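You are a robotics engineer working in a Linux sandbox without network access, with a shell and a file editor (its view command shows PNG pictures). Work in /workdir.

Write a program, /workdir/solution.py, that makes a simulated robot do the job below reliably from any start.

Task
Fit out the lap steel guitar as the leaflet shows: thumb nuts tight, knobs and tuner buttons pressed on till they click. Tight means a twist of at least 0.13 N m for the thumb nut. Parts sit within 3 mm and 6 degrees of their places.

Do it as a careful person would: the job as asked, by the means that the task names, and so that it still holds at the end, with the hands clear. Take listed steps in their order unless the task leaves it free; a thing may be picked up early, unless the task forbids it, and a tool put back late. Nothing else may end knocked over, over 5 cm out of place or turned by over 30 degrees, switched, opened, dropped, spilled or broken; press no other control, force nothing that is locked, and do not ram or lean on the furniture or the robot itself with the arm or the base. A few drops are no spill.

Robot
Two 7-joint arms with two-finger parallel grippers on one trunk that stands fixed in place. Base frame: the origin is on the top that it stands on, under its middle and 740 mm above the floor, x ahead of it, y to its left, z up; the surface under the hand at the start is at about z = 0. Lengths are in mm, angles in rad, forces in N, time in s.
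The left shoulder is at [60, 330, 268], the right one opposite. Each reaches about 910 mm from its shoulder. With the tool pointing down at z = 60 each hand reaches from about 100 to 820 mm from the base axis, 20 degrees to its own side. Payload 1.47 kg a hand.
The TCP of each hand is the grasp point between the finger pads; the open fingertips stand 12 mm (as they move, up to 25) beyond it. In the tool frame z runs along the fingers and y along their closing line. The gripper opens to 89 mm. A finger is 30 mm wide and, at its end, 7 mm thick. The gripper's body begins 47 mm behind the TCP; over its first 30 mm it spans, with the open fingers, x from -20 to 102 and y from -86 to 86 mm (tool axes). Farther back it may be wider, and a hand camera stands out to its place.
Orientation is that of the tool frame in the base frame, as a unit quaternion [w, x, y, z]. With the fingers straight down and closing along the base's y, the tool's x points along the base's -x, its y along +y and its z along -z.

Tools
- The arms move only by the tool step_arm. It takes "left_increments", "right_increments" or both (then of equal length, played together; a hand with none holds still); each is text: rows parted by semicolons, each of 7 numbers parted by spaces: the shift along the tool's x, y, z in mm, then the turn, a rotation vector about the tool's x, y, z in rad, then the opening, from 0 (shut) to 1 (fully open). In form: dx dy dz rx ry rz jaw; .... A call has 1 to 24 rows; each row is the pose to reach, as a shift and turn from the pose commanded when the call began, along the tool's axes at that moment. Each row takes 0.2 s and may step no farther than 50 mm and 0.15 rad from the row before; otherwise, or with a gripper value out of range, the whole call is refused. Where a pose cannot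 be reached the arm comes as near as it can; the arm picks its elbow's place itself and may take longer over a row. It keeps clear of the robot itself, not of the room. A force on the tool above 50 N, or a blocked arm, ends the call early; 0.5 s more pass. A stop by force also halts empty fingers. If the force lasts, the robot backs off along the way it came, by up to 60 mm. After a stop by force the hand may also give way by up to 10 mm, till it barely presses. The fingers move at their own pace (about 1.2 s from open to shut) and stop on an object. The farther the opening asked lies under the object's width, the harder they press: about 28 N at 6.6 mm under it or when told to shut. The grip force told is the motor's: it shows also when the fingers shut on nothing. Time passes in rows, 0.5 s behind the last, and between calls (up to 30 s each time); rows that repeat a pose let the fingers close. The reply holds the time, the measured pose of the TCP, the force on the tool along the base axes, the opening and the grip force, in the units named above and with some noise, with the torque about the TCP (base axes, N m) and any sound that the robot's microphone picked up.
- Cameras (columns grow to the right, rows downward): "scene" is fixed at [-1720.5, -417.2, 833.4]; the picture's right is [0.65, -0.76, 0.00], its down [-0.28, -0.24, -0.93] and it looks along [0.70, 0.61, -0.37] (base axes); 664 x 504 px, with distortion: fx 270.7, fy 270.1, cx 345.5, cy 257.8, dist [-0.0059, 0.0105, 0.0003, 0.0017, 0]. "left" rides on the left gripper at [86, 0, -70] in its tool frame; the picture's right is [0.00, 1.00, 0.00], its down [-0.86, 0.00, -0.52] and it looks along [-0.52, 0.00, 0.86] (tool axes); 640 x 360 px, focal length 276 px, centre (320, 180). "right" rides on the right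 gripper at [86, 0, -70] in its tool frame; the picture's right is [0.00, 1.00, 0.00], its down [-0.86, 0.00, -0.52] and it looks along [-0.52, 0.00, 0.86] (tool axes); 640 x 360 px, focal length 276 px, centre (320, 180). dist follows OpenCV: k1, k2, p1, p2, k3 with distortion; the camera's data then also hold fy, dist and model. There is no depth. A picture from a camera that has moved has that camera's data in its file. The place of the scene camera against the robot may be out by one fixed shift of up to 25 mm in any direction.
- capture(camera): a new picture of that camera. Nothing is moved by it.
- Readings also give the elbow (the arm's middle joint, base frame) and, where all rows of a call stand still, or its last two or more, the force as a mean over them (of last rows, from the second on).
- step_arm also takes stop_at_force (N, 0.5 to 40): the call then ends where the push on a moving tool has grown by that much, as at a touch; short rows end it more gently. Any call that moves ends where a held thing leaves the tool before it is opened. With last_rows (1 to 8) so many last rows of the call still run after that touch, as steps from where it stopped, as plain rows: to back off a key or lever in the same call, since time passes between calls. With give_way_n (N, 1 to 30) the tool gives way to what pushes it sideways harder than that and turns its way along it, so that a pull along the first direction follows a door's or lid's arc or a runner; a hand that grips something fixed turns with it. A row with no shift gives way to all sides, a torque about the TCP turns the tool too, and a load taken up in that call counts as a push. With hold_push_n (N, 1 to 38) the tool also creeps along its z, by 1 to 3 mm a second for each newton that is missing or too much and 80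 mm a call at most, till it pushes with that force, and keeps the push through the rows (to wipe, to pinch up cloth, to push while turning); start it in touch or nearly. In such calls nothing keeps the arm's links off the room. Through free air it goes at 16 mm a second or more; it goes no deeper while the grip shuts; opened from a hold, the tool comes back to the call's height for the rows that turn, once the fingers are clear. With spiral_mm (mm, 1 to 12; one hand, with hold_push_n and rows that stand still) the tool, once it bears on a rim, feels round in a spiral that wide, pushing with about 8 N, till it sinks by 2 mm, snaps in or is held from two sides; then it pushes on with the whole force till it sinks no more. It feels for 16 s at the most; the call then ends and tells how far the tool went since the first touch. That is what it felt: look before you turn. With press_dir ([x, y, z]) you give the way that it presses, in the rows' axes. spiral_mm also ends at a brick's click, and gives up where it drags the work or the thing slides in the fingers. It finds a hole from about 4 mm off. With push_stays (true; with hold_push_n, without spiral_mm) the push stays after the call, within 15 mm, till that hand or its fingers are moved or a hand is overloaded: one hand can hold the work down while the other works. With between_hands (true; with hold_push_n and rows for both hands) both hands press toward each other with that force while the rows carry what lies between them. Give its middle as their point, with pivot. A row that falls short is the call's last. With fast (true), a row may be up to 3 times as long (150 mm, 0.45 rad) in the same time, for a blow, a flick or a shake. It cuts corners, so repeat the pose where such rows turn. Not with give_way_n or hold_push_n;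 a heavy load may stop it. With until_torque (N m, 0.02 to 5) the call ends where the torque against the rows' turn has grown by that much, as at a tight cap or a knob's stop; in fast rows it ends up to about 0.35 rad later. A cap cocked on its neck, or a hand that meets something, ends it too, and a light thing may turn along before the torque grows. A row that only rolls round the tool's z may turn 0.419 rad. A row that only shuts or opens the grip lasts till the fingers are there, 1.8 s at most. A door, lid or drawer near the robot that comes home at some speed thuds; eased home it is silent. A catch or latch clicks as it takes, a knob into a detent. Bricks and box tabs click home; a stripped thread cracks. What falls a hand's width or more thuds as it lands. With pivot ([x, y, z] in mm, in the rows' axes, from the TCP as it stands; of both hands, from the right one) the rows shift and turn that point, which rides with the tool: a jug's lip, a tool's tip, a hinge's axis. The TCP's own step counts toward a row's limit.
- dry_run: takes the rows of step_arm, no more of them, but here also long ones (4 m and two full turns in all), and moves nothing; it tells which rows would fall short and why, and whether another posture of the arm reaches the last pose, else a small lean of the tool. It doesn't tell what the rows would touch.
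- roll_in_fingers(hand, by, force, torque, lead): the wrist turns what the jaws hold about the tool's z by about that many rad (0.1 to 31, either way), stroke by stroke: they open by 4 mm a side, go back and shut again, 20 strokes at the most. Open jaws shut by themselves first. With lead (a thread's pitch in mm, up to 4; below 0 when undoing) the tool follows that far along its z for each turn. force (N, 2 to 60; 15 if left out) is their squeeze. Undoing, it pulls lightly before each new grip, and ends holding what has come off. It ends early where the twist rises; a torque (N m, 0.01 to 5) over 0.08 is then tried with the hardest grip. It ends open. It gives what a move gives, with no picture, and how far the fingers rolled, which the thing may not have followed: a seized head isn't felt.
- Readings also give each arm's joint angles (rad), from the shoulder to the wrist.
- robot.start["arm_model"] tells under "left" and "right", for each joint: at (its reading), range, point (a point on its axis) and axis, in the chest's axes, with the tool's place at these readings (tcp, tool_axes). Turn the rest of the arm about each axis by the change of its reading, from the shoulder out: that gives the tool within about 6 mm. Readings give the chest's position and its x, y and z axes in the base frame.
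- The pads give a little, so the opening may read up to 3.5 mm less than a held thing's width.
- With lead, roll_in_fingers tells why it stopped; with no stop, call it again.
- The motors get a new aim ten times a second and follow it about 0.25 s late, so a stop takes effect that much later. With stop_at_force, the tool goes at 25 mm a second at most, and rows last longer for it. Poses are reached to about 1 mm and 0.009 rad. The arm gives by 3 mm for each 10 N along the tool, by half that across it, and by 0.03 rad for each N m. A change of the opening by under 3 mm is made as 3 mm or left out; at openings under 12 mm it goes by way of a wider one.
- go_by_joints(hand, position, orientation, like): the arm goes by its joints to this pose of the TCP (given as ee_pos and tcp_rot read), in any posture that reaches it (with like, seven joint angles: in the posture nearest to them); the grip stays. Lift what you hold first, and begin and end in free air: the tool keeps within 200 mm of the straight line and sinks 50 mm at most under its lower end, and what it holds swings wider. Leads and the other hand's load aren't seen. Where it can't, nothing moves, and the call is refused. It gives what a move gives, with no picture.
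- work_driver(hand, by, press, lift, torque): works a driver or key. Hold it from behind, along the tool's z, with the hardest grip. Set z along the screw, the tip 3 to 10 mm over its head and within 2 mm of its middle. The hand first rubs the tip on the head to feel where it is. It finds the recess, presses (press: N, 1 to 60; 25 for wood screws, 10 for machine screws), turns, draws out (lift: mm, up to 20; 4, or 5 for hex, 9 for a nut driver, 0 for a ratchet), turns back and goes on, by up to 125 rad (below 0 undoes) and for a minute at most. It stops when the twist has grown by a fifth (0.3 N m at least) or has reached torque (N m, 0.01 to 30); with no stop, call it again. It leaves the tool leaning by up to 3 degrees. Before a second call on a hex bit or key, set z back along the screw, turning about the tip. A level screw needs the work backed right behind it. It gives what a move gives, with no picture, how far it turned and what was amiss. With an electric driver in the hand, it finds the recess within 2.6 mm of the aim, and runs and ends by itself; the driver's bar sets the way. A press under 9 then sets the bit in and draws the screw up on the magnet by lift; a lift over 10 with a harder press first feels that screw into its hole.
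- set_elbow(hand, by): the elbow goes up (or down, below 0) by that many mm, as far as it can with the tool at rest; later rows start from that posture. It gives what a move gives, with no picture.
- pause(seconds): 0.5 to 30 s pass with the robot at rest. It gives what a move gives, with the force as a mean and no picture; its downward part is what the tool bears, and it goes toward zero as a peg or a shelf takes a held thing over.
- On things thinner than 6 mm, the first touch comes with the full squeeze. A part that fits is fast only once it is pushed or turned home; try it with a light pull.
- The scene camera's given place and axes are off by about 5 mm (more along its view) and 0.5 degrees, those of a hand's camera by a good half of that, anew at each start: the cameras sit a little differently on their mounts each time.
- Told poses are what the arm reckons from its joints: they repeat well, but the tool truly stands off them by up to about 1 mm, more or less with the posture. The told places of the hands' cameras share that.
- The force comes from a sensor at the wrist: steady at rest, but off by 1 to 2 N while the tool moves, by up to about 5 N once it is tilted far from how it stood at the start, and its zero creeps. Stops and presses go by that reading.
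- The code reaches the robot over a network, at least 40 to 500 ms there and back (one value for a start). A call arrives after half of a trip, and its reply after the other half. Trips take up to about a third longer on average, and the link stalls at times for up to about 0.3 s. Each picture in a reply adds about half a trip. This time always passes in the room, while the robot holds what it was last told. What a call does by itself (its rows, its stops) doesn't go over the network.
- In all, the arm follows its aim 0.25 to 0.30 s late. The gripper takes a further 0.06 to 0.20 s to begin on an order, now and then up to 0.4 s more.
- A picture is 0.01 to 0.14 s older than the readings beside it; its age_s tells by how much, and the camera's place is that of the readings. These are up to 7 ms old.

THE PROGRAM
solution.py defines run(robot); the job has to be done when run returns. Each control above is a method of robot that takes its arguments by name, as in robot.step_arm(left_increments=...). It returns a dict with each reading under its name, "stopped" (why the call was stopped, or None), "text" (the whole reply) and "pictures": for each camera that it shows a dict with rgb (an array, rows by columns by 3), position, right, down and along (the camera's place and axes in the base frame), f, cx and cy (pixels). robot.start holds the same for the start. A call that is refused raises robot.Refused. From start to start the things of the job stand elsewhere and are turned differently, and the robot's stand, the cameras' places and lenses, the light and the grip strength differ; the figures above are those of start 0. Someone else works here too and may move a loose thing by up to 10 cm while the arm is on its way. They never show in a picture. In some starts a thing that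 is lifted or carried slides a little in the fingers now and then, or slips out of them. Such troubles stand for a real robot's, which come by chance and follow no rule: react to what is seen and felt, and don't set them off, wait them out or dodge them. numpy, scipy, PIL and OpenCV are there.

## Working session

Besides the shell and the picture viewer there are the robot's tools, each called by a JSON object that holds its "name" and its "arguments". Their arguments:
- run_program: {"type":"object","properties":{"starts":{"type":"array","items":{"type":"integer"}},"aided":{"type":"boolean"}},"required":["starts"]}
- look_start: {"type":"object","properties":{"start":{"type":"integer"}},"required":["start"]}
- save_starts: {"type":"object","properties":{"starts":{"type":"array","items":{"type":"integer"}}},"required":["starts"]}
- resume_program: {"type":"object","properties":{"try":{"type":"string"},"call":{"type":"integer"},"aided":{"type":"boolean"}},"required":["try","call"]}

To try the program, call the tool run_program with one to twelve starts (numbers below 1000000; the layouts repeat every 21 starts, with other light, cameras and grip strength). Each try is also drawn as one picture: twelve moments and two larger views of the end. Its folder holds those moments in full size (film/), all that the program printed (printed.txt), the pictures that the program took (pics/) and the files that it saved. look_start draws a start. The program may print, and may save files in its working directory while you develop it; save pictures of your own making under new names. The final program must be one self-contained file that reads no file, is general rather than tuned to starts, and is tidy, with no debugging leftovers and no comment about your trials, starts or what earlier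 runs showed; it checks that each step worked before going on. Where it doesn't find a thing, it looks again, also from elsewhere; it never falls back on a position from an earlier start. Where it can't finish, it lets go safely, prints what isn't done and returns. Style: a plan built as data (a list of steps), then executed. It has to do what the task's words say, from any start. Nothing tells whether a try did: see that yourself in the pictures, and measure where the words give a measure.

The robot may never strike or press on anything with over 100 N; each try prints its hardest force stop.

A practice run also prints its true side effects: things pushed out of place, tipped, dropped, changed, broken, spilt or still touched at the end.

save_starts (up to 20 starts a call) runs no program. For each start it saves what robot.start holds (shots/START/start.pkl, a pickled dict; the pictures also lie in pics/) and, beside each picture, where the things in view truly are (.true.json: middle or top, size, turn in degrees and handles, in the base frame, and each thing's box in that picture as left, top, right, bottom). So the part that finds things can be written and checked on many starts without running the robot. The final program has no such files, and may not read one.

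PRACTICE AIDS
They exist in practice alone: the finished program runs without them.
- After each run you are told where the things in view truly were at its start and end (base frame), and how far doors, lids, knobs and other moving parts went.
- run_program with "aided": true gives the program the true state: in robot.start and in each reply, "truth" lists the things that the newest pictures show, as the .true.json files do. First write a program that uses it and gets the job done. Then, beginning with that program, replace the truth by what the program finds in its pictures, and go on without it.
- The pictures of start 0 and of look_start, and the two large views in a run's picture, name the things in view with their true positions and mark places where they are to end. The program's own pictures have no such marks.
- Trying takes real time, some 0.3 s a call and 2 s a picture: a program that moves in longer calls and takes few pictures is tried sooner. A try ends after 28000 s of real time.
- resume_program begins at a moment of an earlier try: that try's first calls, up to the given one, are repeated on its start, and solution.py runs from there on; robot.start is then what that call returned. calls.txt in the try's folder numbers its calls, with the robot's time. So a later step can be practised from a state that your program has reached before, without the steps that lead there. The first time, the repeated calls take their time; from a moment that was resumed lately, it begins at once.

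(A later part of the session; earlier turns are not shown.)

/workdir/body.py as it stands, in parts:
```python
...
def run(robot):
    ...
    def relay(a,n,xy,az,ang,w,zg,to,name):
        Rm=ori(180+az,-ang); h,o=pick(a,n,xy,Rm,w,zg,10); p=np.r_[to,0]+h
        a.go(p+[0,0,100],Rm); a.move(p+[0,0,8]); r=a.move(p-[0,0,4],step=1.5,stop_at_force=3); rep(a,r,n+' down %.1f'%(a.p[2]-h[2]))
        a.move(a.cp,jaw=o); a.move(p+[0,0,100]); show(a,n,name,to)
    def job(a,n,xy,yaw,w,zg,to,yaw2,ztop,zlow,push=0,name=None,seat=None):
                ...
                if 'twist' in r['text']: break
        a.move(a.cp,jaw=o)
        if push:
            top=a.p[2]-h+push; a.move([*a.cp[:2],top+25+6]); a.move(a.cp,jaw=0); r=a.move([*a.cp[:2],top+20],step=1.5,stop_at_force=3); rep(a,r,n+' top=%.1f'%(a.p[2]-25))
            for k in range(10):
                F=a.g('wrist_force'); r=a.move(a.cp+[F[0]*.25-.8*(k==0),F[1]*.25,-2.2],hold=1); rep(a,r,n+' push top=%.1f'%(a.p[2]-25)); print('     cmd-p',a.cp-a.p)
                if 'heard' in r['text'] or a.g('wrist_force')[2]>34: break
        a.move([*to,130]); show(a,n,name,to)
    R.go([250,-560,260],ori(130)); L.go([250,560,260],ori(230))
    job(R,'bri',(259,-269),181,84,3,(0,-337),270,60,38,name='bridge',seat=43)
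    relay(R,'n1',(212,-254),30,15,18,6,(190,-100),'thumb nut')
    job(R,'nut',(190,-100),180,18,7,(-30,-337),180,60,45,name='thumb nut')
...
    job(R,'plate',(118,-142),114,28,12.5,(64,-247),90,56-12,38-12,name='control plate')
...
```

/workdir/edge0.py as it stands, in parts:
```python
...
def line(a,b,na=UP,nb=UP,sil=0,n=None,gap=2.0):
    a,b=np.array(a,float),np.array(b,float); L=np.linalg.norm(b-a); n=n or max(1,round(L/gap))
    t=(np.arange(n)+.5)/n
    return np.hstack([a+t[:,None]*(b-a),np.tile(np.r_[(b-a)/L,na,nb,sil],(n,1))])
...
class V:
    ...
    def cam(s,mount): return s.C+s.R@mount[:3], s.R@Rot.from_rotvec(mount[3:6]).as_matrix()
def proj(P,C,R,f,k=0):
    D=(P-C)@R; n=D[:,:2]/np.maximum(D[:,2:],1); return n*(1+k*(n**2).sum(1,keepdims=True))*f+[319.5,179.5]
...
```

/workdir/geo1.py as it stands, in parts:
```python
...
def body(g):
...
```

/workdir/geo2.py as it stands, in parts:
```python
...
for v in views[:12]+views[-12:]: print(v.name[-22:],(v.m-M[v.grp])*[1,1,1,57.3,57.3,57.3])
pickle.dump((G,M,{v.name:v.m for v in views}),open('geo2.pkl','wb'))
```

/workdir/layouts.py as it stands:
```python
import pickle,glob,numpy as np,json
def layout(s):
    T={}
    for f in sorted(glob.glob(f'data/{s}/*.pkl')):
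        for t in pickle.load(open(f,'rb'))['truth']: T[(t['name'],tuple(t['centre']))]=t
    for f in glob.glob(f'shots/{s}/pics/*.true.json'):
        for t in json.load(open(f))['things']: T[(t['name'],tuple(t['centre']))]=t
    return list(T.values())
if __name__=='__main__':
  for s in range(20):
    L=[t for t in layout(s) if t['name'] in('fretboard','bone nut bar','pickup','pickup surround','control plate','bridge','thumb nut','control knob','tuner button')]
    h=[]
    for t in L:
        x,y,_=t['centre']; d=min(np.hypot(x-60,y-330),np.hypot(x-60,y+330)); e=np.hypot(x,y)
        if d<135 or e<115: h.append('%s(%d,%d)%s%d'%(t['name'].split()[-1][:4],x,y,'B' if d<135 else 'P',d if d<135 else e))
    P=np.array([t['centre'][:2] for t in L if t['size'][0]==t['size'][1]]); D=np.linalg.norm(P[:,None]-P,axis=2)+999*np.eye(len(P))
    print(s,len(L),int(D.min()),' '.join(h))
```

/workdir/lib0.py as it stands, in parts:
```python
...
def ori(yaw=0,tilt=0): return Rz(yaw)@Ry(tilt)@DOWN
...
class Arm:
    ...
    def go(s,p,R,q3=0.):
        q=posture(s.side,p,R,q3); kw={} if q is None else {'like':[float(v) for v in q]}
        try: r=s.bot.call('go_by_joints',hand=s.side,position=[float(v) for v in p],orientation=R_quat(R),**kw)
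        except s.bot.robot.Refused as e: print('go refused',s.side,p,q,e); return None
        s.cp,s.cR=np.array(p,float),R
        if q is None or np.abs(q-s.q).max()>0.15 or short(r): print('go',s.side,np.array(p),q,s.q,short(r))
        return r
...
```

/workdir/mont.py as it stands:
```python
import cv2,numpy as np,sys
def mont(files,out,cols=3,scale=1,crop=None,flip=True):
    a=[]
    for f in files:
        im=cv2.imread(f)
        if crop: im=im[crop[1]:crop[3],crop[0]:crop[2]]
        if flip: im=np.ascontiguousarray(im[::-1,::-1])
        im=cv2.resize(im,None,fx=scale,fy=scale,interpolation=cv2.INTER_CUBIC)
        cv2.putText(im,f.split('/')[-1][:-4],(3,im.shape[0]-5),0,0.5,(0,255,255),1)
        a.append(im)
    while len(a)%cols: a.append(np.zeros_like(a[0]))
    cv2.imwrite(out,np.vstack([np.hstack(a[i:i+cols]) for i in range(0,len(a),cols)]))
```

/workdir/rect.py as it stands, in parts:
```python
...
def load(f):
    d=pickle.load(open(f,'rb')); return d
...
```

```bash
cd /workdir; cut -c1-260 $(ls -d runs/* | tail -1)/printed.txt | head -44
```

```text
b1 shut t 17.6 p [193. 185.  33.] F [0.1 0.  0.1] Tz 0.0 op 15.7 | 
b1 touch bottom=50.3 t 28.7 p [343.8 339.9  83.3] F [0.4 0.  0.2] Tz 0.01 op 15.7 | stopped in row 11 (left hand): touch
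b1 top=68.7 t 35.3 p [344.5 340.   93.7] F [0.  0.2 0.5] Tz -0.01 op 0.0 | stopped in row 7 (left hand): touch
b1 push top=68.6 t 36.6 p [344.1 340.1  93.6] F [ 0.2 -0.1  3.9] Tz 0.0 op 0.0 | 
     cmd-p [-0.4  -0.05 -2.1 ]
b1 push top=68.5 t 37.9 p [344.4 340.2  93.5] F [-1.2 -0.3  9. ] Tz 0.0 op 0.0 | 
     cmd-p [-0.65 -0.17 -4.2 ]
b1 push top=68.4 t 39.2 p [344.9 340.2  93.4] F [-3.4 -0.8 13.6] Tz 0.0 op 0.0 | 
     cmd-p [-1.45 -0.25 -6.3 ]
b1 push top=68.2 t 40.5 p [344.9 340.1  93.2] F [-4.9 -0.6 20.1] Tz 0.0 op 0.0 | 
     cmd-p [-2.3  -0.35 -8.3 ]
b1 push top=68.1 t 41.9 p [345.1 339.8  93.1] F [-5.5  0.8 24.3] Tz 0.0 op 0.0 | 
     cmd-p [ -3.73  -0.2  -10.4 ]
b1 push top=67.3 t 43.1 p [344.5 339.8  92.3] F [-4.1  0.3 24.8] Tz -0.01 op 0.0 | heard: snap
     cmd-p [ -4.5   0.  -11.8]
    [([344.0, 340.0, 59.0], -97.0, 0, [49.0, 68.0]), ([372.0, 55.0, 30.0], -90.0, 0, [0.0, 60.0])]
b3 shut t 53.5 p [149.2 278.7  30.2] F [ 0.   0.1 -0.2] Tz 0.02 op 15.7 | 
b3 down -0.3 t 62.0 p [208.1 122.7  30.1] F [-0.1  0.1  0. ] Tz 0.0 op 15.7 | stopped in row 8 (left hand): touch
    [([196.0, 130.0, 10.0], -89.0, 0, [0.0, 19.0]), ([372.0, 55.0, 30.0], -90.0, 0, [0.0, 60.0])]
plate shut t 81.1 p [ 117.9 -141.9   37.5] F [-0.1  0.3  0.2] Tz 0.01 op 28.0 | 
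plate touch bottom=42.8 t 91.1 p [ 437.3 -192.4   80. ] F [-0.4  0.6  0.3] Tz -0.02 op 28.0 | stopped in row 5 (right hand): touch
plate spiral bottom=27.8 t 107.2 p [ 429.8 -198.4   65. ] F [ 2.1  1.1 11.6] Tz 0.14 op 28.0 | the right tool went since the first touch: [-7.3, -6.2, -0.1]
    [([429.0, -198.0, 42.0], -91.0, 0, [40.0, 44.0]), ([369.0, 50.0, 30.0], -91.0, 0, [0.0, 60.0])]
knob shut t 121.4 p [171.8  26.2  32.9] F [0.  0.4 0. ] Tz 0.01 op 22.7 | 
knob touch bottom=55.9 t 130.4 p [ 436.5 -161.6   88.8] F [-0.4  0.4  0.5] Tz 0.0 op 22.7 | stopped in row 5 (right hand): touch
move: the right tool went since the first touch: [-2.7, -5.8, -6.5] | stopped in row 4 (right hand): it sank and bears again, or is held from two sides; the commanded pose is now the measured one
knob spiral bottom=49.3 t 141.1 p [ 434.4 -167.5   82.2] F [0.  1.1 0.3] Tz 0.01 op 22.7 | the right tool went since the first touch: [-2.7, -5.8, -6.5] | stopped in row 4 (right hand): it sank and bears again, or is held from two sides; the commanded pose is 
knob top=71.7 t 147.2 p [ 434.5 -167.2   96.7] F [-0.4  0.9  0.2] Tz 0.0 op 0.0 | stopped in row 4 (right hand): touch
knob push top=70.9 t 148.5 p [ 433.  -166.8   95.9] F [-1.5 -0.1  3.2] Tz 0.01 op 0.0 | 
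     cmd-p [ 0.6  -0.17 -1.4 ]
knob push top=70.8 t 149.8 p [ 433.1 -166.8   95.8] F [-3.2 -1.   6.9] Tz 0.02 op 0.0 | 
     cmd-p [ 0.12 -0.2  -3.5 ]
knob push top=70.7 t 151.1 p [ 433.  -166.8   95.7] F [-4.7 -1.  12.7] Tz 0.02 op 0.0 | 
     cmd-p [-0.57 -0.45 -5.6 ]
knob push top=70.7 t 152.4 p [ 432.9 -166.8   95.7] F [-4.2 -1.9 16. ] Tz 0.02 op 0.0 | 
     cmd-p [-1.65 -0.7  -7.8 ]
knob push top=70.6 t 153.7 p [ 432.8 -166.8   95.6] F [-4.5 -1.5 19.3] Tz 0.02 op 0.0 | 
     cmd-p [-2.6  -1.17 -9.9 ]
knob push top=70.6 t 155.0 p [ 432.7 -166.8   95.6] F [-4.7 -0.9 22.6] Tz -0.01 op 0.0 | 
     cmd-p [ -3.62  -1.55 -12.1 ]
knob push top=70.5 t 156.3 p [ 432.5 -166.7   95.5] F [-4.6 -1.3 25.7] Tz 0.02 op 0.0 | 
     cmd-p [ -4.6   -1.88 -14.2 ]
knob push top=67.6 t 158.2 p [ 430.6 -167.1   92.6] F [-0.1  0.3  0.2] Tz 0.01 op 0.0 | heard: snap
     cmd-p [ -3.85  -1.8  -13.5 ]
```

```bash
cd /workdir
python - <<'EOF'
s=open('body.py').read()
s=s[:s.index("    R.go([250,-560,260],ori(130)); L.go([300,200")]+'''    R.go([250,-560,260],ori(130)); L.go([250,560,260],ori(230))
    job(R,'bri',(259,-269),181,84,3,(0,-337),270,60,38,name='bridge',seat=43)
    relay(R,'n1',(212,-254),30,15,18,6,(190,-100),'thumb nut')
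    job(R,'nut',(190,-100),180,18,7,(-30,-337),180,60,45,name='thumb nut')
    relay(R,'n2',(213,-318),5,15,18,6,(190,-100),'thumb nut')
    job(R,'nut2',(190,-100),180,18,6,(30+1,-337),180,60,45,name='thumb nut')
    job(R,'plate',(118,-142),114,28,12.5,(64,-247),90,56-12,38-12,name='control plate')
    job(R,'knob',(172,26),180,23,8,(64,-217),180,56,38,push=18,name='control knob')
'''
open('body.py','w').write(s)
EOF
cat lib0.py body.py > solution.py
```

```text
(no output)
```

{"name": "run_program", "arguments": {"starts": [0], "aided": true}}

```text
start 0: the program ran to its end; ended at 505 s after 125 calls; force stops 1, the hardest at 50 N; side effects: none; picture: runs/020_start0/film.png
truly, at the start (base frame, mm): fretboard middle [260.0, 235.0, 15.0], turned -90.0 degrees; pickup middle [246.0, -41.0, 15.0], turned -8.0 degrees; pickup surround middle [226.0, -165.0, 5.0], turned 6.0 degrees; control plate middle [118.0, -142.0, 14.0], turned -66.0 degrees; bridge middle [259.0, -269.0, 9.0], turned 1.0 degrees; lap steel body middle [372.0, 55.0, 30.0], turned -90.0 degrees; leaflet middle [597.0, 153.0, 133.0], turned -89.0 degrees; long batten rest middle [260.0, 235.0, 6.0], turned -90.0 degrees; tin of wax middle [330.0, -470.0, 16.0], turned -90.0 degrees; short batten rest middle [118.0, -142.0, 6.0], turned -66.0 degrees
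truly, at the end (base frame, mm): fretboard middle [260.0, 235.0, 15.0], turned -90.0 degrees; bone nut bar middle [128.0, 49.0, 12.0], turned 18.0 degrees; pickup middle [246.0, -41.0, 15.0], turned -8.0 degrees; pickup surround middle [227.0, -167.0, 5.0], turned 7.0 degrees; control plate middle [436.0, -192.0, 42.0], turned -90.0 degrees; bridge middle [373.0, -237.0, 48.0], turned -89.0 degrees; thumb nut middle [342.0, -282.0, 59.0], turned -73.0 degrees; thumb nut middle [402.0, -282.0, 59.0], turned 95.0 degrees; control knob middle [436.0, -162.0, 54.0], turned -96.0 degrees; control knob middle [164.0, -33.0, 9.0], turned -111.0 degrees; tuner button middle [193.0, 185.0, 10.0], turned -96.0 degrees; tuner button middle [178.0, 85.0, 10.0], turned -54.0 degrees; lap steel body middle [372.0, 55.0, 30.0], turned -90.0 degrees; packet of strings middle [330.0, 570.0, 9.0], turned -82.0 degrees; short batten rest middle [118.0, -142.0, 6.0], turned -66.0 degrees; tin of wax middle [330.0, -470.0, 16.0], turned -90.0 degrees
]
go right [ 118.   -142.    137.23] [ 1.27 -1.01  0.    3.05  0.    1.11  2.42] [ 1.23 -1.02  0.06  3.05  0.05  1.11  2.38] stops so far: 1, the hardest at 50 N
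plate shut t 453.8 p [ 117.9 -141.8   37. ] F [-0.3  1.1  0.1] Tz 0.02 op 28.0 | stops so far: 1, the hardest at 50 N
go right [ 436. -192.  130.] [ 0.35 -0.08  0.    2.44  0.    0.78  1.92] [ 0.38 -0.09 -0.02  2.44 -0.    0.78  1.92] stops so far: 1, the hardest at 50 N
plate touch bottom=28.0 t 465.9 p [ 436.5 -192.5   65.2] F [0.  0.7 0.4] Tz 0.0 op 28.0 | stops so far: 1, the hardest at 50 N | stopped in row 15 (right hand): touch
    [([436.0, -192.0, 42.0], -90.0, 0, [40.0, 44.0]), ([372.0, 55.0, 30.0], -90.0, 0, [0.0, 60.0])]
go right [172.   26.  132.9] [ 1.27 -0.18  0.    2.53  0.    0.79  1.27] [ 1.23 -0.18  0.04  2.53  0.01  0.79  1.26] stops so far: 1, the hardest at 50 N
knob shut t 478.4 p [171.7  25.9  32.3] F [-0.2  0.2  0. ] Tz 0.01 op 22.7 | stops so far: 1, the hardest at 50 N
go right [ 436. -162.  130.] [ 0.42 -0.05  0.    2.4   0.    0.79  0.42] [ 0.52 -0.05 -0.1   2.4  -0.01  0.79  0.42] stops so far: 1, the hardest at 50 N
knob touch bottom=45.6 t 488.5 p [ 436.1 -161.9   78.5] F [-0.2  0.3  0.8] Tz 0.01 op 22.7 | stops so far: 1, the hardest at 50 N | stopped in row 11 (right hand): touch
knob top=63.7 t 495.2 p [ 436.  -161.8   88.7] F [-0.3  0.8  0.6] Tz 0.01 op 0.0 | stops so far: 1, the hardest at 50 N | stopped in row 6 (right hand): touch
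knob push top=63.7 t 496.5 p [ 435.9 -161.5   88.7] F [0.3 0.4 3.3] Tz 0.01 op 0.0 | stops so far: 1, the hardest at 50 N
     cmd-p [-0.77 -0.1  -2.2 ]
knob push top=63.6 t 497.8 p [ 436.1 -161.5   88.6] F [-1.9  0.   7.7] Tz 0.01 op 0.0 | stops so far: 1, the hardest at 50 N
     cmd-p [-0.9 -0.  -4.3]
knob push top=63.5 t 499.1 p [ 436.3 -161.5   88.5] F [-3.6 -2.  12.3] Tz 0.0 op 0.0 | stops so far: 1, the hardest at 50 N
     cmd-p [-1.58 -0.   -6.4 ]
knob push top=63.4 t 500.4 p [ 436.2 -161.5   88.4] F [-5.1 -2.2 17.9] Tz 0.0 op 0.0 | stops so far: 1, the hardest at 50 N
     cmd-p [-2.38 -0.5  -8.5 ]
knob push top=63.3 t 501.7 p [ 436.  -161.5   88.3] F [-2.9 -2.2 19.9] Tz 0.01 op 0.0 | stops so far: 1, the hardest at 50 N
     cmd-p [ -3.45  -1.05 -10.6 ]
knob push top=62.3 t 503.0 p [ 435.9 -161.7   87.3] F [-4.  -3.1 22.6] Tz 0.03 op 0.0 | heard: snap | stops so far: 1, the hardest at 50 N
     cmd-p [ -4.07  -1.4  -11.8 ]
    [([436.0, -162.0, 54.0], -96.0, 0, [45.0, 63.0]), ([372.0, 55.0, 30.0], -90.0, 0, [0.0, 60.0])]
```

```bash
cd /workdir; cut -c1-420 $(ls -d runs/* | tail -1)/printed.txt | head -26
```

```text
bri shut t 17.7 p [ 264.3 -266.8   36.7] F [-1.5  4.1 16.6] Tz 0.19 op 38.1 | 
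move: stops so far: 1, the hardest at 50 N | stopped in row 3 (right hand): the force on the tool passed its limit at 50 N (the readings are from after the stop); the commanded pose is now the measured one
bri touch bottom=79.7 t 26.7 p [ 372.1 -281.7   96.6] F [-0.5  0.4  0.5] Tz 0.01 op 38.1 | stops so far: 1, the hardest at 50 N | stopped in row 3 (right hand): touch
bri spiral bottom=79.6 t 44.2 p [ 374.  -281.6   96.5] F [-3.7  1.1  8.4] Tz 0.02 op 38.1 | the right tool went since the first touch: [0.9, -0.3, 0.0] | stops so far: 1, the hardest at 50 N
    [([372.0, 55.0, 30.0], -90.0, 0, [0.0, 60.0])]
go right [ 251.72 -231.07  122.02] [ 0.49 -0.53  0.    2.82 -0.01  1.11 -0.03] [ 0.47 -0.53  0.01  2.82 -0.01  1.11 -0.04] stops so far: 1, the hardest at 50 N
n1 shut t 57.6 p [ 218.  -250.6   29.9] F [0.  0.4 0.2] Tz 0.02 op 16.8 | stops so far: 1, the hardest at 50 N
go right [195.59 -96.77 130.11] [ 0.96 -0.35  0.    2.66  0.13  1.07  0.36] [ 0.93 -0.35  0.03  2.66  0.14  1.07  0.35] stops so far: 1, the hardest at 50 N
n1 down -0.4 t 66.3 p [195.6 -97.2  29.7] F [-0.3  0.4  0.6] Tz 0.03 op 16.8 | stops so far: 1, the hardest at 50 N | stopped in row 8 (right hand): touch
    [([189.0, -101.0, 7.0], -82.0, 0, [0.0, 14.0]), ([372.0, 55.0, 30.0], -90.0, 0, [0.0, 60.0])]
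go right [ 190.   -100.    131.96] [ 1.06 -0.61  0.    2.87  0.    0.88  1.06] [ 1.04 -0.61  0.02  2.88  0.01  0.88  1.05] stops so far: 1, the hardest at 50 N
nut shut t 79.2 p [190.3 -99.9  33.4] F [0.  0.6 0.3] Tz 0.0 op 17.6 | stops so far: 1, the hardest at 50 N
go right [ 342. -282.  130.] [ 0.17 -0.5   0.    2.81  0.    0.83  0.17] [ 0.17 -0.51  0.    2.81  0.    0.83  0.17] stops so far: 1, the hardest at 50 N
nut touch bottom=58.3 t 88.0 p [ 341.9 -281.8   90.3] F [0.  0.6 0.1] Tz -0.12 op 16.8 | stops so far: 1, the hardest at 50 N | stopped in row 5 (right hand): touch
nut roll t 149.8 p [ 342.1 -282.1   88.4] F [-0.1  0.6  0. ] Tz 0.0 op 25.9 | stops so far: 1, the hardest at 50 N | fingers rolled: 19.024 | strokes: 7
nut roll t 228.4 p [ 341.9 -282.3   85.3] F [-0.3  0.4 -0.4] Tz 0.01 op 25.9 | stops so far: 1, the hardest at 50 N | fingers rolled: 18.099 | strokes: 8 | stopped: the twist at the wrist rose to the torque asked for
    [([342.0, -282.0, 59.0], -73.0, 0, [52.0, 66.0]), ([372.0, 55.0, 30.0], -90.0, 0, [0.0, 60.0])]
go right [ 258.69 -314.    122.02] [ 0.08 -0.6   0.    2.87 -0.    1.14 -0.  ] [ 0.09 -0.6  -0.01  2.86 -0.01  1.14  0.  ] stops so far: 1, the hardest at 50 N
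n2 shut t 242.7 p [ 219.4 -317.3   30.1] F [-0.2  0.8  0.1] Tz 0.03 op 17.9 | stops so far: 1, the hardest at 50 N
go right [196.44 -99.44 130.11] [ 0.9  -0.41  0.    2.72  0.22  1.03  0.68] [ 0.88 -0.41  0.02  2.72  0.23  1.03  0.67] stops so far: 1, the hardest at 50 N
n2 down -0.1 t 251.7 p [196.9 -99.3  30. ] F [-0.5  0.2  0.4] Tz 0.02 op 17.9 | stops so far: 1, the hardest at 50 N | stopped in row 9 (right hand): touch
    [([190.0, -100.0, 7.0], -128.0, 0, [0.0, 14.0]), ([372.0, 55.0, 30.0], -90.0, 0, [0.0, 60.0])]
go right [ 190.   -100.    130.96] [ 1.06 -0.61  0.    2.88  0.    0.87  1.06] [ 1.04 -0.61  0.01  2.88  0.01  0.88  1.05] stops so far: 1, the hardest at 50 N
nut2 shut t 263.9 p [ 190.4 -100.1   31.1] F [-0.5  0.6  0. ] Tz 0.01 op 17.6 | stops so far: 1, the hardest at 50 N
go right [ 403. -282.  130.] [ 0.14 -0.27  0.    2.62  0.    0.78  0.14] [ 0.14 -0.27  0.    2.62  0.    0.78  0.14] stops so far: 1, the hardest at 50 N
nut2 touch bottom=58.7 t 273.0 p [ 402.7 -282.3   89.7] F [-0.7  0.1  0.1] Tz 0.02 op 16.8 | stops so far: 1, the hardest at 50 N | stopped in row 5 (right hand): touch
```

```bash
cd /workdir; grep -E "nut2 roll" runs/020_start0/printed.txt | cut -c1-300; sed -n 1,14p runs/020_start0/calls.txt | cut -c1-200; python -c "
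from mont import *
import pickle
for n in ('bri0','bri1'):
    d=pickle.load(open('runs/020_start0/%s.pkl'%n,'rb')); print(d['p'],d['opening'],[(t['name'],t['centre'],t['yaw']) for t in d['truth'] if t['name'] in ('bridge','pickup surround')])
mont(['runs/020_start0/%s.png'%i for i in 'bri0 bri1 nut2 nutr1'.split()],'v/a.png',2,1,crop=(60,40,580,330))"
```

```text
nut2 roll t 334.5 p [ 402.9 -282.    86.5] F [-0.1  0.4  0. ] Tz 0.01 op 25.9 | stops so far: 1, the hardest at 50 N | fingers rolled: 18.326 | strokes: 7
nut2 roll t 394.5 p [ 402.8 -282.1   83.2] F [-0.3  0.6  0. ] Tz 0.01 op 25.9 | stops so far: 1, the hardest at 50 N | fingers rolled: 15.708 | strokes: 6
nut2 roll t 438.4 p [ 403.  -282.    81.6] F [-0.1  0.8  0. ] Tz 0.01 op 25.9 | stops so far: 1, the hardest at 50 N | fingers rolled: 6.336 | strokes: 5 | stopped: the twist at the wrist rose to the torque asked for
1 3.6 s go_by_joints
2 7.5 s go_by_joints
3 9.8 s go_by_joints
4 10.3 s dry_run
5 12.2 s step_arm
6 12.6 s capture
7 14.8 s step_arm
8 17.7 s step_arm
9 18.1 s capture
10 20.4 s step_arm
11 23.3 s go_by_joints
12 24.8 s step_arm
13 25.1 s capture
14 26.7 s step_arm
[ 259.  -269.1   47.1] 88.8 [('pickup surround', [226.0, -165.0, 5.0], 6.0), ('bridge', [265.0, -299.0, 9.0], 2.0)]
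[ 264.3 -266.8   36.7] 38.1 [('pickup surround', [226.0, -165.0, 5.0], 6.0), ('bridge', [271.0, -267.0, 8.0], 2.0)]
```

View /workdir/v/a.png

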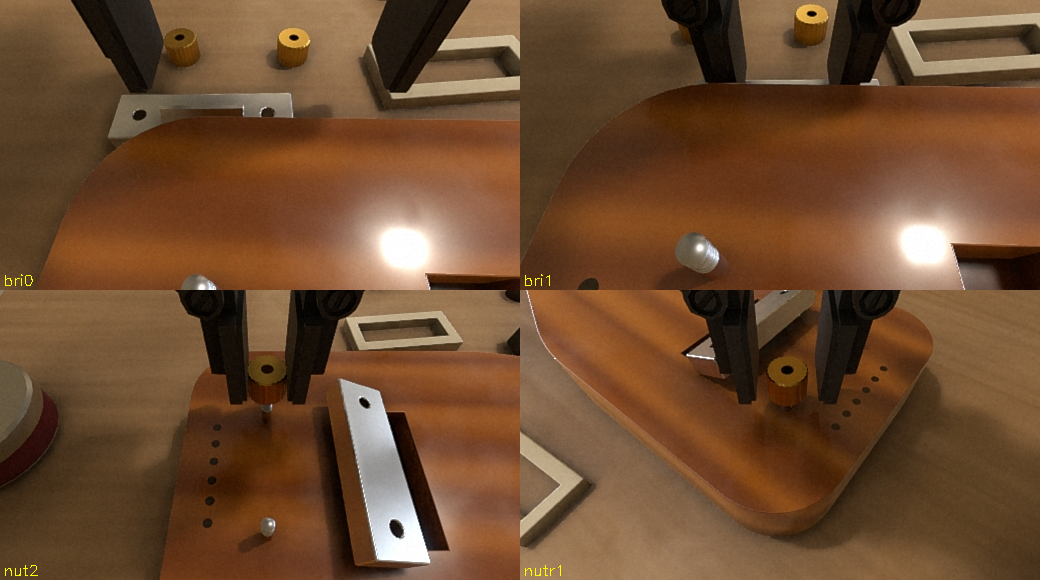

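```bash
cd /workdir
cat > t.py <<'EOF'
import pickle,numpy as np,cv2
from scipy.spatial.transform import Rotation as Rot
G,M,_=pickle.load(open('geo2.pkl','rb'))
def plane(f,O,U,W,us,ws,s=2.6,st=0,g=20):
    d=pickle.load(open(f,'rb')); pic=d['pic']; m=M[(st,d['side'])]
    R=np.array([pic['right'],pic['down'],pic['along']]).T; C=pic['position']+R@m[:3]; R=R@Rot.from_rotvec(m[3:]).as_matrix()
    u=np.arange(us[0],us[1],1/s); w=np.arange(ws[1],ws[0],-1/s)
    D=(np.array(O)+u[None,:,None]*np.array(U)+w[:,None,None]*np.array(W)-C)@R
    a=319.5+pic['f']*D[...,0]/D[...,2]; b=179.5+pic['f']*D[...,1]/D[...,2]
    im=cv2.remap(pic['rgb'][:,:,::-1].copy(),a.astype('f4'),b.astype('f4'),cv2.INTER_CUBIC)
    im=(255*(im/255)**.7).astype('u1'); o=im.copy()
    for k in range(-400,1000,g):
        if us[0]<k<us[1]: x=int((k-us[0])*s); cv2.line(o,(x,0),(x,im.shape[0]),(255,255,0),1)
        if ws[0]<k<ws[1]: y=int((ws[1]-k)*s); cv2.line(o,(0,y),(im.shape[1],y),(255,255,0),1)
    im=cv2.addWeighted(im,.75,o,.25,0)
    for k in range(-400,1000,g*2):
        if us[0]<k<us[1]: cv2.putText(im,str(k),(int((k-us[0])*s)-8,10),0,.35,(0,0,255),1)
        if ws[0]<k<ws[1]: cv2.putText(im,str(k),(0,int((ws[1]-k)*s)+3),0,.35,(0,0,255),1)
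    return im
def stack(rows):
    rows=[np.hstack([np.pad(i,((0,max(j.shape[0] for j in r)-i.shape[0]),(0,2),(0,0))) for i in r]) for r in rows]; w=max(r.shape[1] for r in rows)
    return np.vstack([np.pad(r,((0,2),(0,w-r.shape[1]),(0,0))) for r in rows])
if __name__=='__main__':
  X,Y,Z=np.eye(3)
  a=plane('data/0/topR1.pkl',[372,55,40],Y,X,(-400,0),(-100,100),1.6); b=plane('data/0/topL1.pkl',[372,55,40],Y,X,(0,400),(-100,100),1.6)
  c=plane('runs/011_start0/f5.pkl',[260,235,12],Y,X,(-150,150),(-50,50),2.4); d=plane('runs/020_start0/knob0.pkl',[118,-142,12],[.407,-.914,0],[.914,.407,0],(-60,60),(-50,50),2.4)
  e=plane('runs/013_start0/h5.pkl',[0,0,0],[.367,.93,0],Z,(-90,90),(-10,260),1.5); f=plane('data/0/topL2.pkl',[0,0,105],Y,X,(-80,80),(-60,120),2.2);g=plane('data/0/topR1.pkl',[0,0,105],Y,X,(-80,80),(-60,120),2.2);h=plane('data/0/topL1.pkl',[0,0,105],Y,X,(-80,80),(-60,120),2.2)
  cv2.imwrite('v/a.png',stack([[a,b],[c,d],[e,f,g,h]]))
EOF
cp t.py pl.py; python pl.py
```

```text
(no output)
```

View /workdir/v/a.png

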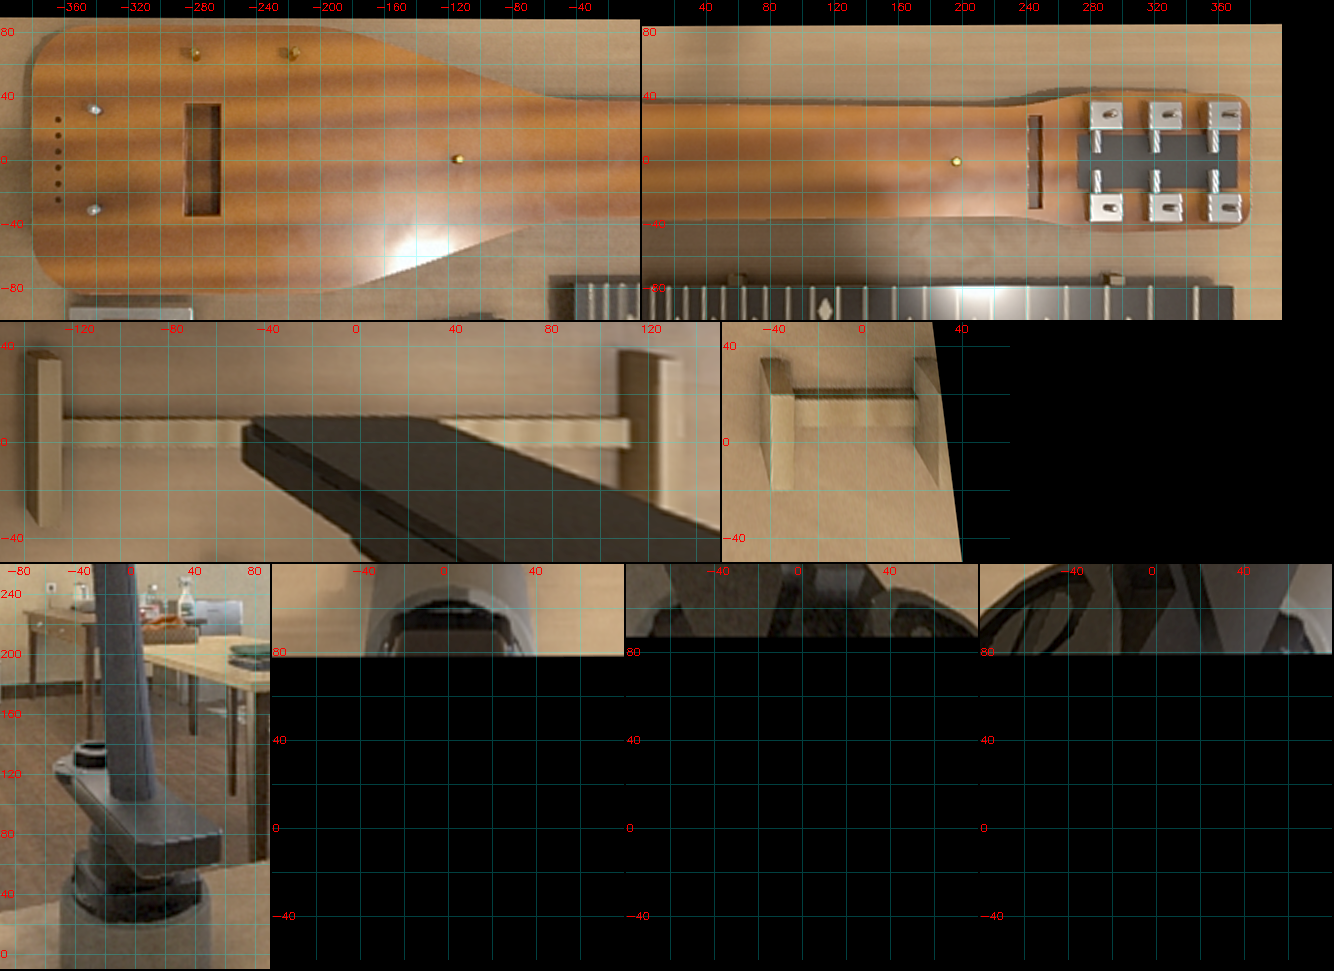

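```bash
cd /workdir
python - <<'EOF'
import cv2,numpy as np,pickle,pprint
def c(f,x,y,w=70,h=70,s=4.5):
    im=cv2.imread(f)[y-h//2:y+h//2,x-w//2:x+w//2][::-1,::-1]; return cv2.resize((255*(im/255)**.6).astype('u1'),None,fx=s,fy=s,interpolation=cv2.INTER_CUBIC)
r='runs/012_start0/'
a=np.hstack([c(r+'but1.png',530-209,330-102),c('runs/011_start0/f1.png',640-128,360-237,90,90,3.5),c(r+'bar1.png',530-297,330-178,90,90,3.5),c(r+'bri1.png',530-326,330-122)])
b=np.hstack([c(r+'bri0.png',530-213,330-130,140,180,2.25),c(r+'bar4.png',530-208,330-165,105,135,3),c(r+'pick1.png',530-217,330-105,140,180,2.25),c(r+'knob2.png',530-217,330-90,70,90,4.5)])
cv2.imwrite('v/a.png',np.vstack([a,b]))
s=pickle.load(open('shots/0/start.pkl','rb')); print(s.keys()); print(s['arm_model']['left'] if 'left' in s['arm_model'] else s['arm_model']); print({k:v for k,v in s['pictures']['left'].items() if k!='rgb'}); print(s['chest position'],s['chest axes'])
for k in range(20):
    s=pickle.load(open(f'shots/{k}/start.pkl','rb')); print(s['left_ee_pos'],s['right_ee_pos'],s['chest position'],s['pictures']['left']['f'],s['pictures']['right']['f']) if k%4==0 else 0
EOF
```

```text
Traceback (most recent call last):
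  File "<stdin>", line 6, in <module>
ValueError: all the input array dimensions except for the concatenation axis must match exactly, but along dimension 0, the array at index 0 has size 405 and the array at index 1 has size 402
```

View /workdir/v/a.png

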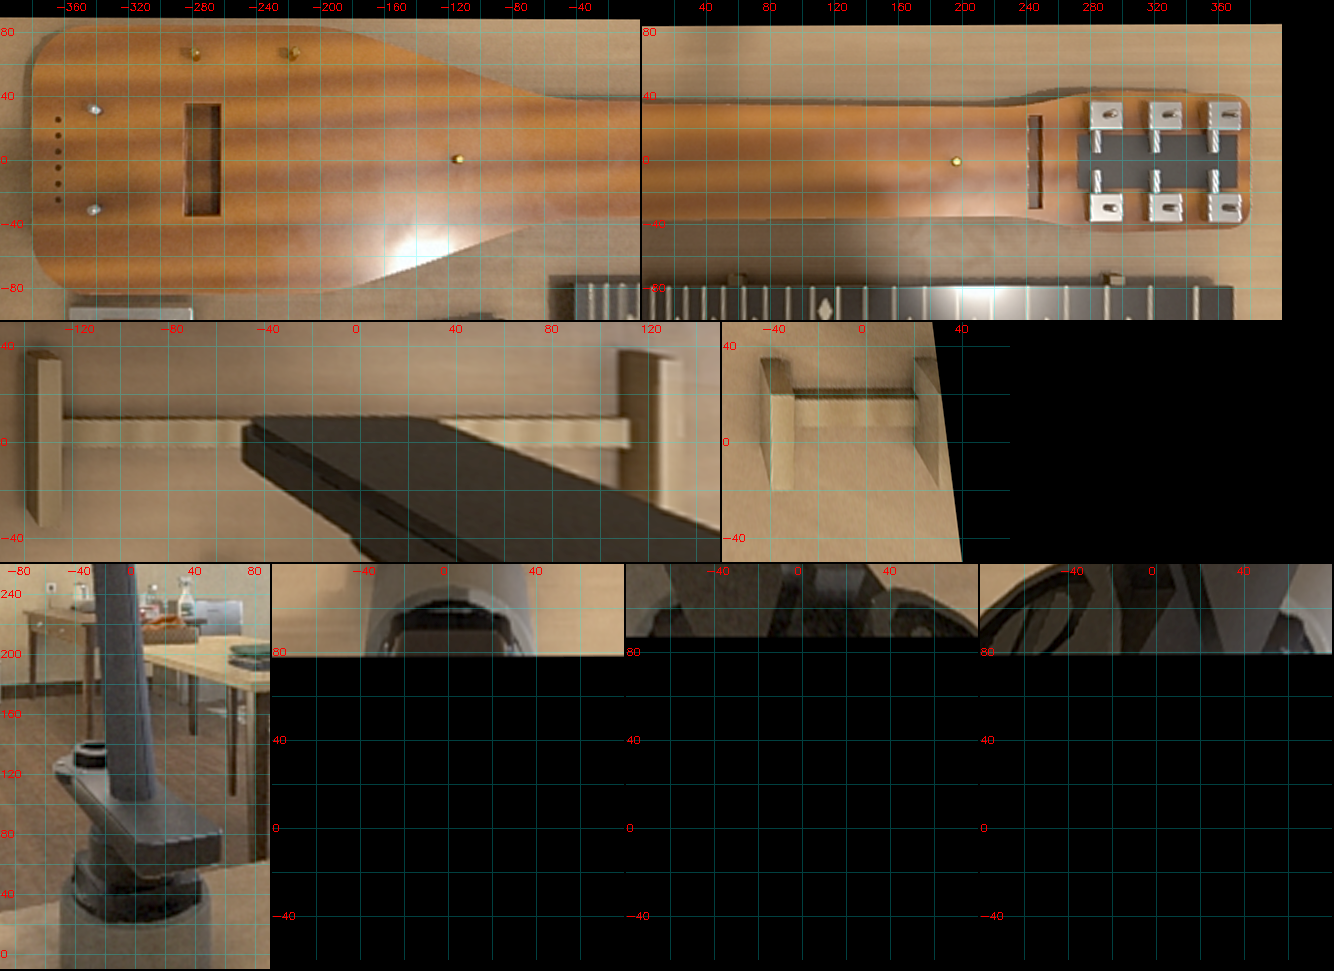

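```bash
cd /workdir; python - <<'EOF'
import cv2,numpy as np,pickle,pprint
from pl import stack
def c(f,x,y,w=70,h=70,s=4.5):
    im=cv2.imread(f)[y-h//2:y+h//2,x-w//2:x+w//2][::-1,::-1]; return cv2.resize((255*(im/255)**.6).astype('u1'),None,fx=s,fy=s,interpolation=cv2.INTER_CUBIC)
r='runs/012_start0/'
a=[c(r+'but1.png',530-209,330-102),c('runs/011_start0/f1.png',640-128,360-237,90,90,3.5),c(r+'bar1.png',530-297,330-178,90,90,3.5),c(r+'bri1.png',530-326,330-122)]
b=[c(r+'bri0.png',530-213,330-130,110,160,2.6),c(r+'bar4.png',530-208,330-165,70,110,3.8),c(r+'pick1.png',530-217,330-105,110,170,2.5),c(r+'knob2.png',530-217,330-90,70,90,4.5)]
cv2.imwrite('v/a.png',stack([a,b]))
s=pickle.load(open('shots/0/start.pkl','rb')); print(s.keys()); print(s['arm_model']['left']); print({k:v for k,v in s['pictures']['left'].items() if k!='rgb'}); print(s['chest position'],s['chest axes'])
for k in range(0,20,4):
    s=pickle.load(open(f'shots/{k}/start.pkl','rb')); print(s['left_ee_pos'],s['right_ee_pos'],s['chest position'],s['pictures']['left']['f'],s['pictures']['right']['f'])
EOF
```

```text
dict_keys(['stopped', 'text', 'time', 'left_ee_pos', 'left_tcp_rot', 'left_wrist_force', 'left_ft_torque', 'left_opening', 'left_grip_force', 'left_joint angles', 'left_elbow', 'right_ee_pos', 'right_tcp_rot', 'right_wrist_force', 'right_ft_torque', 'right_opening', 'right_grip_force', 'right_joint angles', 'right_elbow', 'chest position', 'chest axes', 'pictures', 'arm_model'])
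{'at': [0.92188, -0.525, -0.31294, 2.15496, -0.15499, 1.49103, -2.47994], 'range': [[-3.05433, 3.05433], [-2.02458, 2.05949], [-3.05433, 3.05433], [-0.05236, 3.15905], [-3.05433, 3.05433], [-1.65806, 3.10669], [-3.05433, 3.05433]], 'point': [[60.0, 330.0, 0.0], [60.0, 330.0, 0.0], [-28.7, 447.0, 253.6], [10.3, 422.3, 278.6], [291.9, 218.4, 327.7], [291.9, 218.4, 327.7], [351.9, 171.7, 230.7]], 'axis': [[0.0, 0.0, -1.0], [0.7967, 0.6043, 0.0], [0.3029, -0.3993, -0.8654], [0.597, 0.7873, -0.1543], [-0.7867, 0.6122, 0.0795], [0.6141, 0.7893, -0.0004], [0.0001, 0.0004, 1.0]], 'slides': [False, False, False, False, False, False, False], 'tcp': [351.8, 171.6, 80.9], 'tool_axes': [[-1.0, -0.0004, 0.0001], [-0.0004, 1.0, -0.0004], [-0.0001, -0.0004, -1.0]]}
{'position': array([264.8, 172.4, 420.1]), 'right': array([-2.0e-04,  1.0e+00, -1.2e-03]), 'down': array([8.557e-01, 8.000e-04, 5.176e-01]), 'along': array([ 0.5176, -0.0009, -0.8557]), 'f': 276.4, 'cx': 320.0, 'cy': 180.0, 'age_s': 0.136}
[-0.2, 0.1, 267.9] [[1.0, 0.0, 0.0], [0.0, 1.0, 0.0], [0.0, 0.0, 1.0]]
[351.9, 171.6, 349.0] [414.2, -206.6, 292.0] [-0.2, 0.1, 267.9] 276.4 276.4
[439.2, 259.8, 294.6] [374.7, -114.9, 314.8] [-0.0, 0.0, 267.9] 276.4 276.4
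[463.0, 11.6, 334.1] [467.8, -403.6, 322.0] [-0.0, 0.1, 268.1] 276.4 276.4
[389.7, -35.0, 318.0] [338.9, -476.1, 360.1] [0.0, -0.1, 267.9] 276.4 276.4
[461.4, -35.8, 229.7] [424.9, -479.8, 311.1] [0.0, -0.1, 267.9] 276.4 276.4
```

View /workdir/v/a.png

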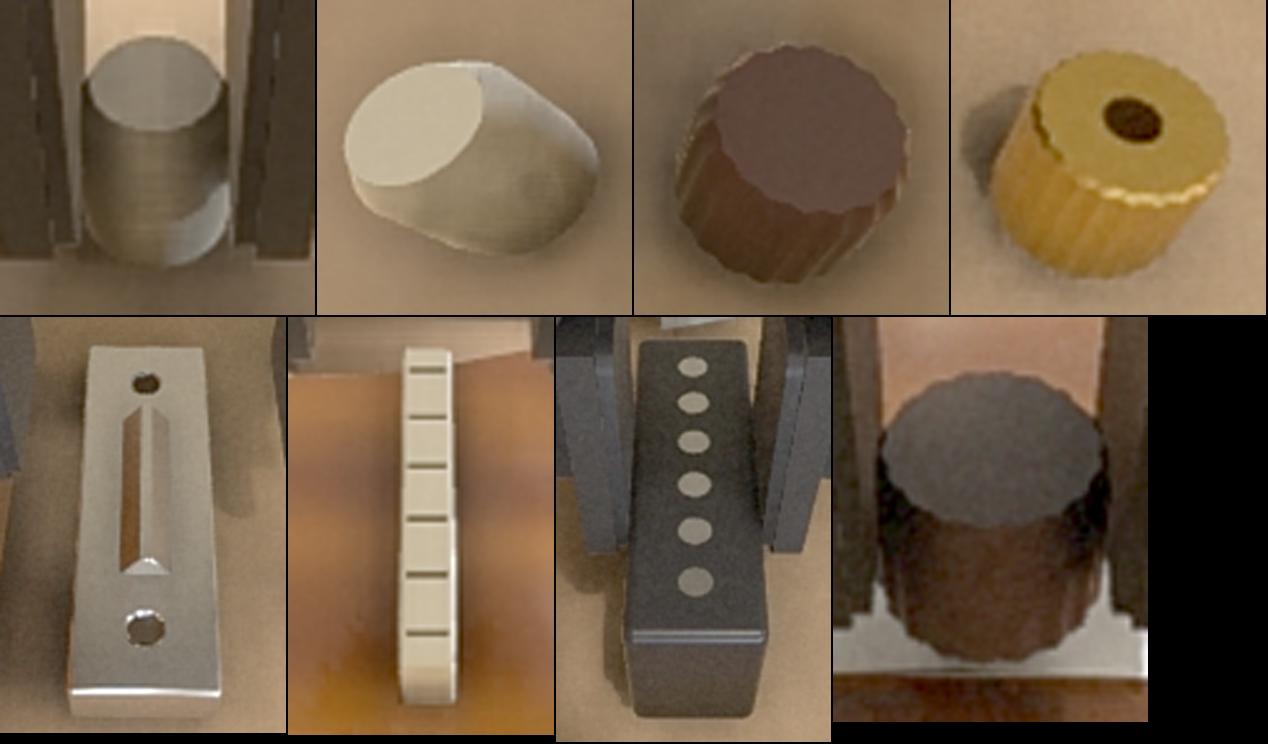

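```bash
cd /workdir; cat > t.py <<'EOF'
import pickle,glob,numpy as np,cv2,collections
from scipy.spatial.transform import Rotation as Rot
from layouts import layout
from edge0 import V,proj
np.set_printoptions(suppress=True,precision=2,linewidth=170)
G,M,_=pickle.load(open('geo2.pkl','rb')); S=collections.defaultdict(list); refs=[]
pts={'fretboard':[(10,22),(105,-20),(165,0),(195,20)],'bone nut bar':[(0,0),(0,10),(0,-10)],'pickup':[(7,0),(-7,10),(7,-20)],'pickup surround':[(16,0),(-16,0),(0,40),(0,-40)],'control plate':[(0,0),(44,0),(-44,0)],'bridge':[(9,0),(-9,0),(0,38)],'control knob':[(0,0)],'tuner button':[(0,0)],'thumb nut':[(6,0),(-6,0),(0,6)]}
for s in range(20):
    L=layout(s); b=np.array([t for t in L if t['name']=='fretboard'][0]['centre'])+[112,-180,25]
    for f in glob.glob(f'data/{s}/top*.pkl'):
        v=V(f); C,R=v.cam(M[(s,v.side)]); lg=np.log(cv2.GaussianBlur(v.rgb.astype('f4'),(0,0),.7)+8); F=np.dstack([lg[...,0]-lg[...,1],lg[...,1]-lg[...,2],lg[...,1]])
        def samp(P):
            u=np.rint(proj(P,C,R,v.f)).astype(int); ok=(u[:,0]>0)&(u[:,0]<639)&(u[:,1]>0)&(u[:,1]<359); u=u[ok]; u=u[cv2.dilate(v.mask,np.ones((25,25)))[u[:,1],u[:,0]]==0]; return F[u[:,1],u[:,0]]
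        g=np.stack(np.meshgrid(np.arange(130,b[0]-150,12.),np.arange(-550,550,12.),[0]),-1).reshape(-1,3); T=samp(g); ref=np.median(T,0); refs.append(ref); S['table']+=list(T[::5]-ref)
        S['body']+=list(samp(b+np.array([[0,-180,0],[50,-320,0],[-50,-220,0],[20,0,0],[20,100,0],[-20,150,0]]))-ref)
        for t in L:
            if t['name'] in pts:
                a=np.radians(t['yaw']); Rm=np.array([[np.cos(a),-np.sin(a)],[np.sin(a),np.cos(a)]]); z=t['foot_top_z'][1]-(5 if t['name']=='bridge' else 0)
                S[t['name']]+=list(samp(np.array([[*(t['centre'][:2]+Rm@p),z] for p in pts[t['name']]]))-ref)
print('ref',np.percentile(refs,[0,50,100],axis=0).T.tolist())
im=np.full((700,1300,3),255,'u1')
for i,(k,a) in enumerate(S.items()):
    a=np.array(a); print('%-16s'%k,len(a),*np.percentile(a,[3,15,50,85,97],axis=0).T)
EOF
python t.py; python -c "
from mont import *
mont(['data/%d/topL1.png'%i for i in (2,5,8,11,13,14,16,17,19)],'v/a.png',3,0.62)"
```

```text
ref [[0.22230052947998047, 0.2799280881881714, 0.359616756439209], [0.30351686477661133, 0.37664395570755005, 0.46433424949645996], [4.502872467041016, 4.76572585105896, 5.074349403381348]]
table            6391 [-0.14 -0.04  0.    0.02  0.05] [-0.17 -0.07  0.    0.05  0.09] [-0.56 -0.2  -0.    0.18  0.37]
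body             473 [0.1  0.21 0.26 0.29 0.32] [-0.06  0.12  0.27  0.38  0.45] [-0.56 -0.41 -0.24 -0.07  0.12]
fretboard        348 [-0.2  -0.17 -0.15 -0.1  -0.06] [-0.29 -0.26 -0.2  -0.15 -0.1 ] [-1.22 -1.02 -0.23  0.47  0.61]
bone nut bar     158 [-0.19 -0.17 -0.16 -0.14 -0.13] [-0.23 -0.18 -0.15 -0.14 -0.11] [0.29 0.38 0.51 0.55 0.6 ]
pickup           247 [-0.23 -0.2  -0.17 -0.14 -0.1 ] [-0.37 -0.31 -0.27 -0.22 -0.17] [-1.07 -1.01 -0.89 -0.3  -0.15]
pickup surround  257 [-0.17 -0.16 -0.15 -0.13 -0.12] [-0.2  -0.17 -0.14 -0.12 -0.1 ] [0.21 0.35 0.43 0.5  0.58]
control plate    113 [-0.21 -0.2  -0.18 -0.16 -0.14] [-0.32 -0.28 -0.23 -0.2  -0.18] [0.02 0.12 0.22 0.32 0.41]
bridge           173 [-0.26 -0.19 -0.16 -0.14 -0.13] [-0.35 -0.25 -0.17 -0.11 -0.07] [-0.1  -0.01  0.12  0.27  0.75]
control knob     116 [-0.05  0.04  0.17  0.21  0.24] [-0.32 -0.24 -0.16 -0.11 -0.05] [-1.03 -0.92 -0.82 -0.52 -0.29]
tuner button     244 [-0.18 -0.17 -0.15 -0.13 -0.11] [-0.19 -0.17 -0.14 -0.11 -0.05] [0.09 0.17 0.41 0.53 0.59]
thumb nut        264 [-0.14  0.03  0.06  0.09  0.11] [0.25 0.43 0.55 0.65 0.74] [-0.36 -0.21 -0.1   0.03  0.64]
```

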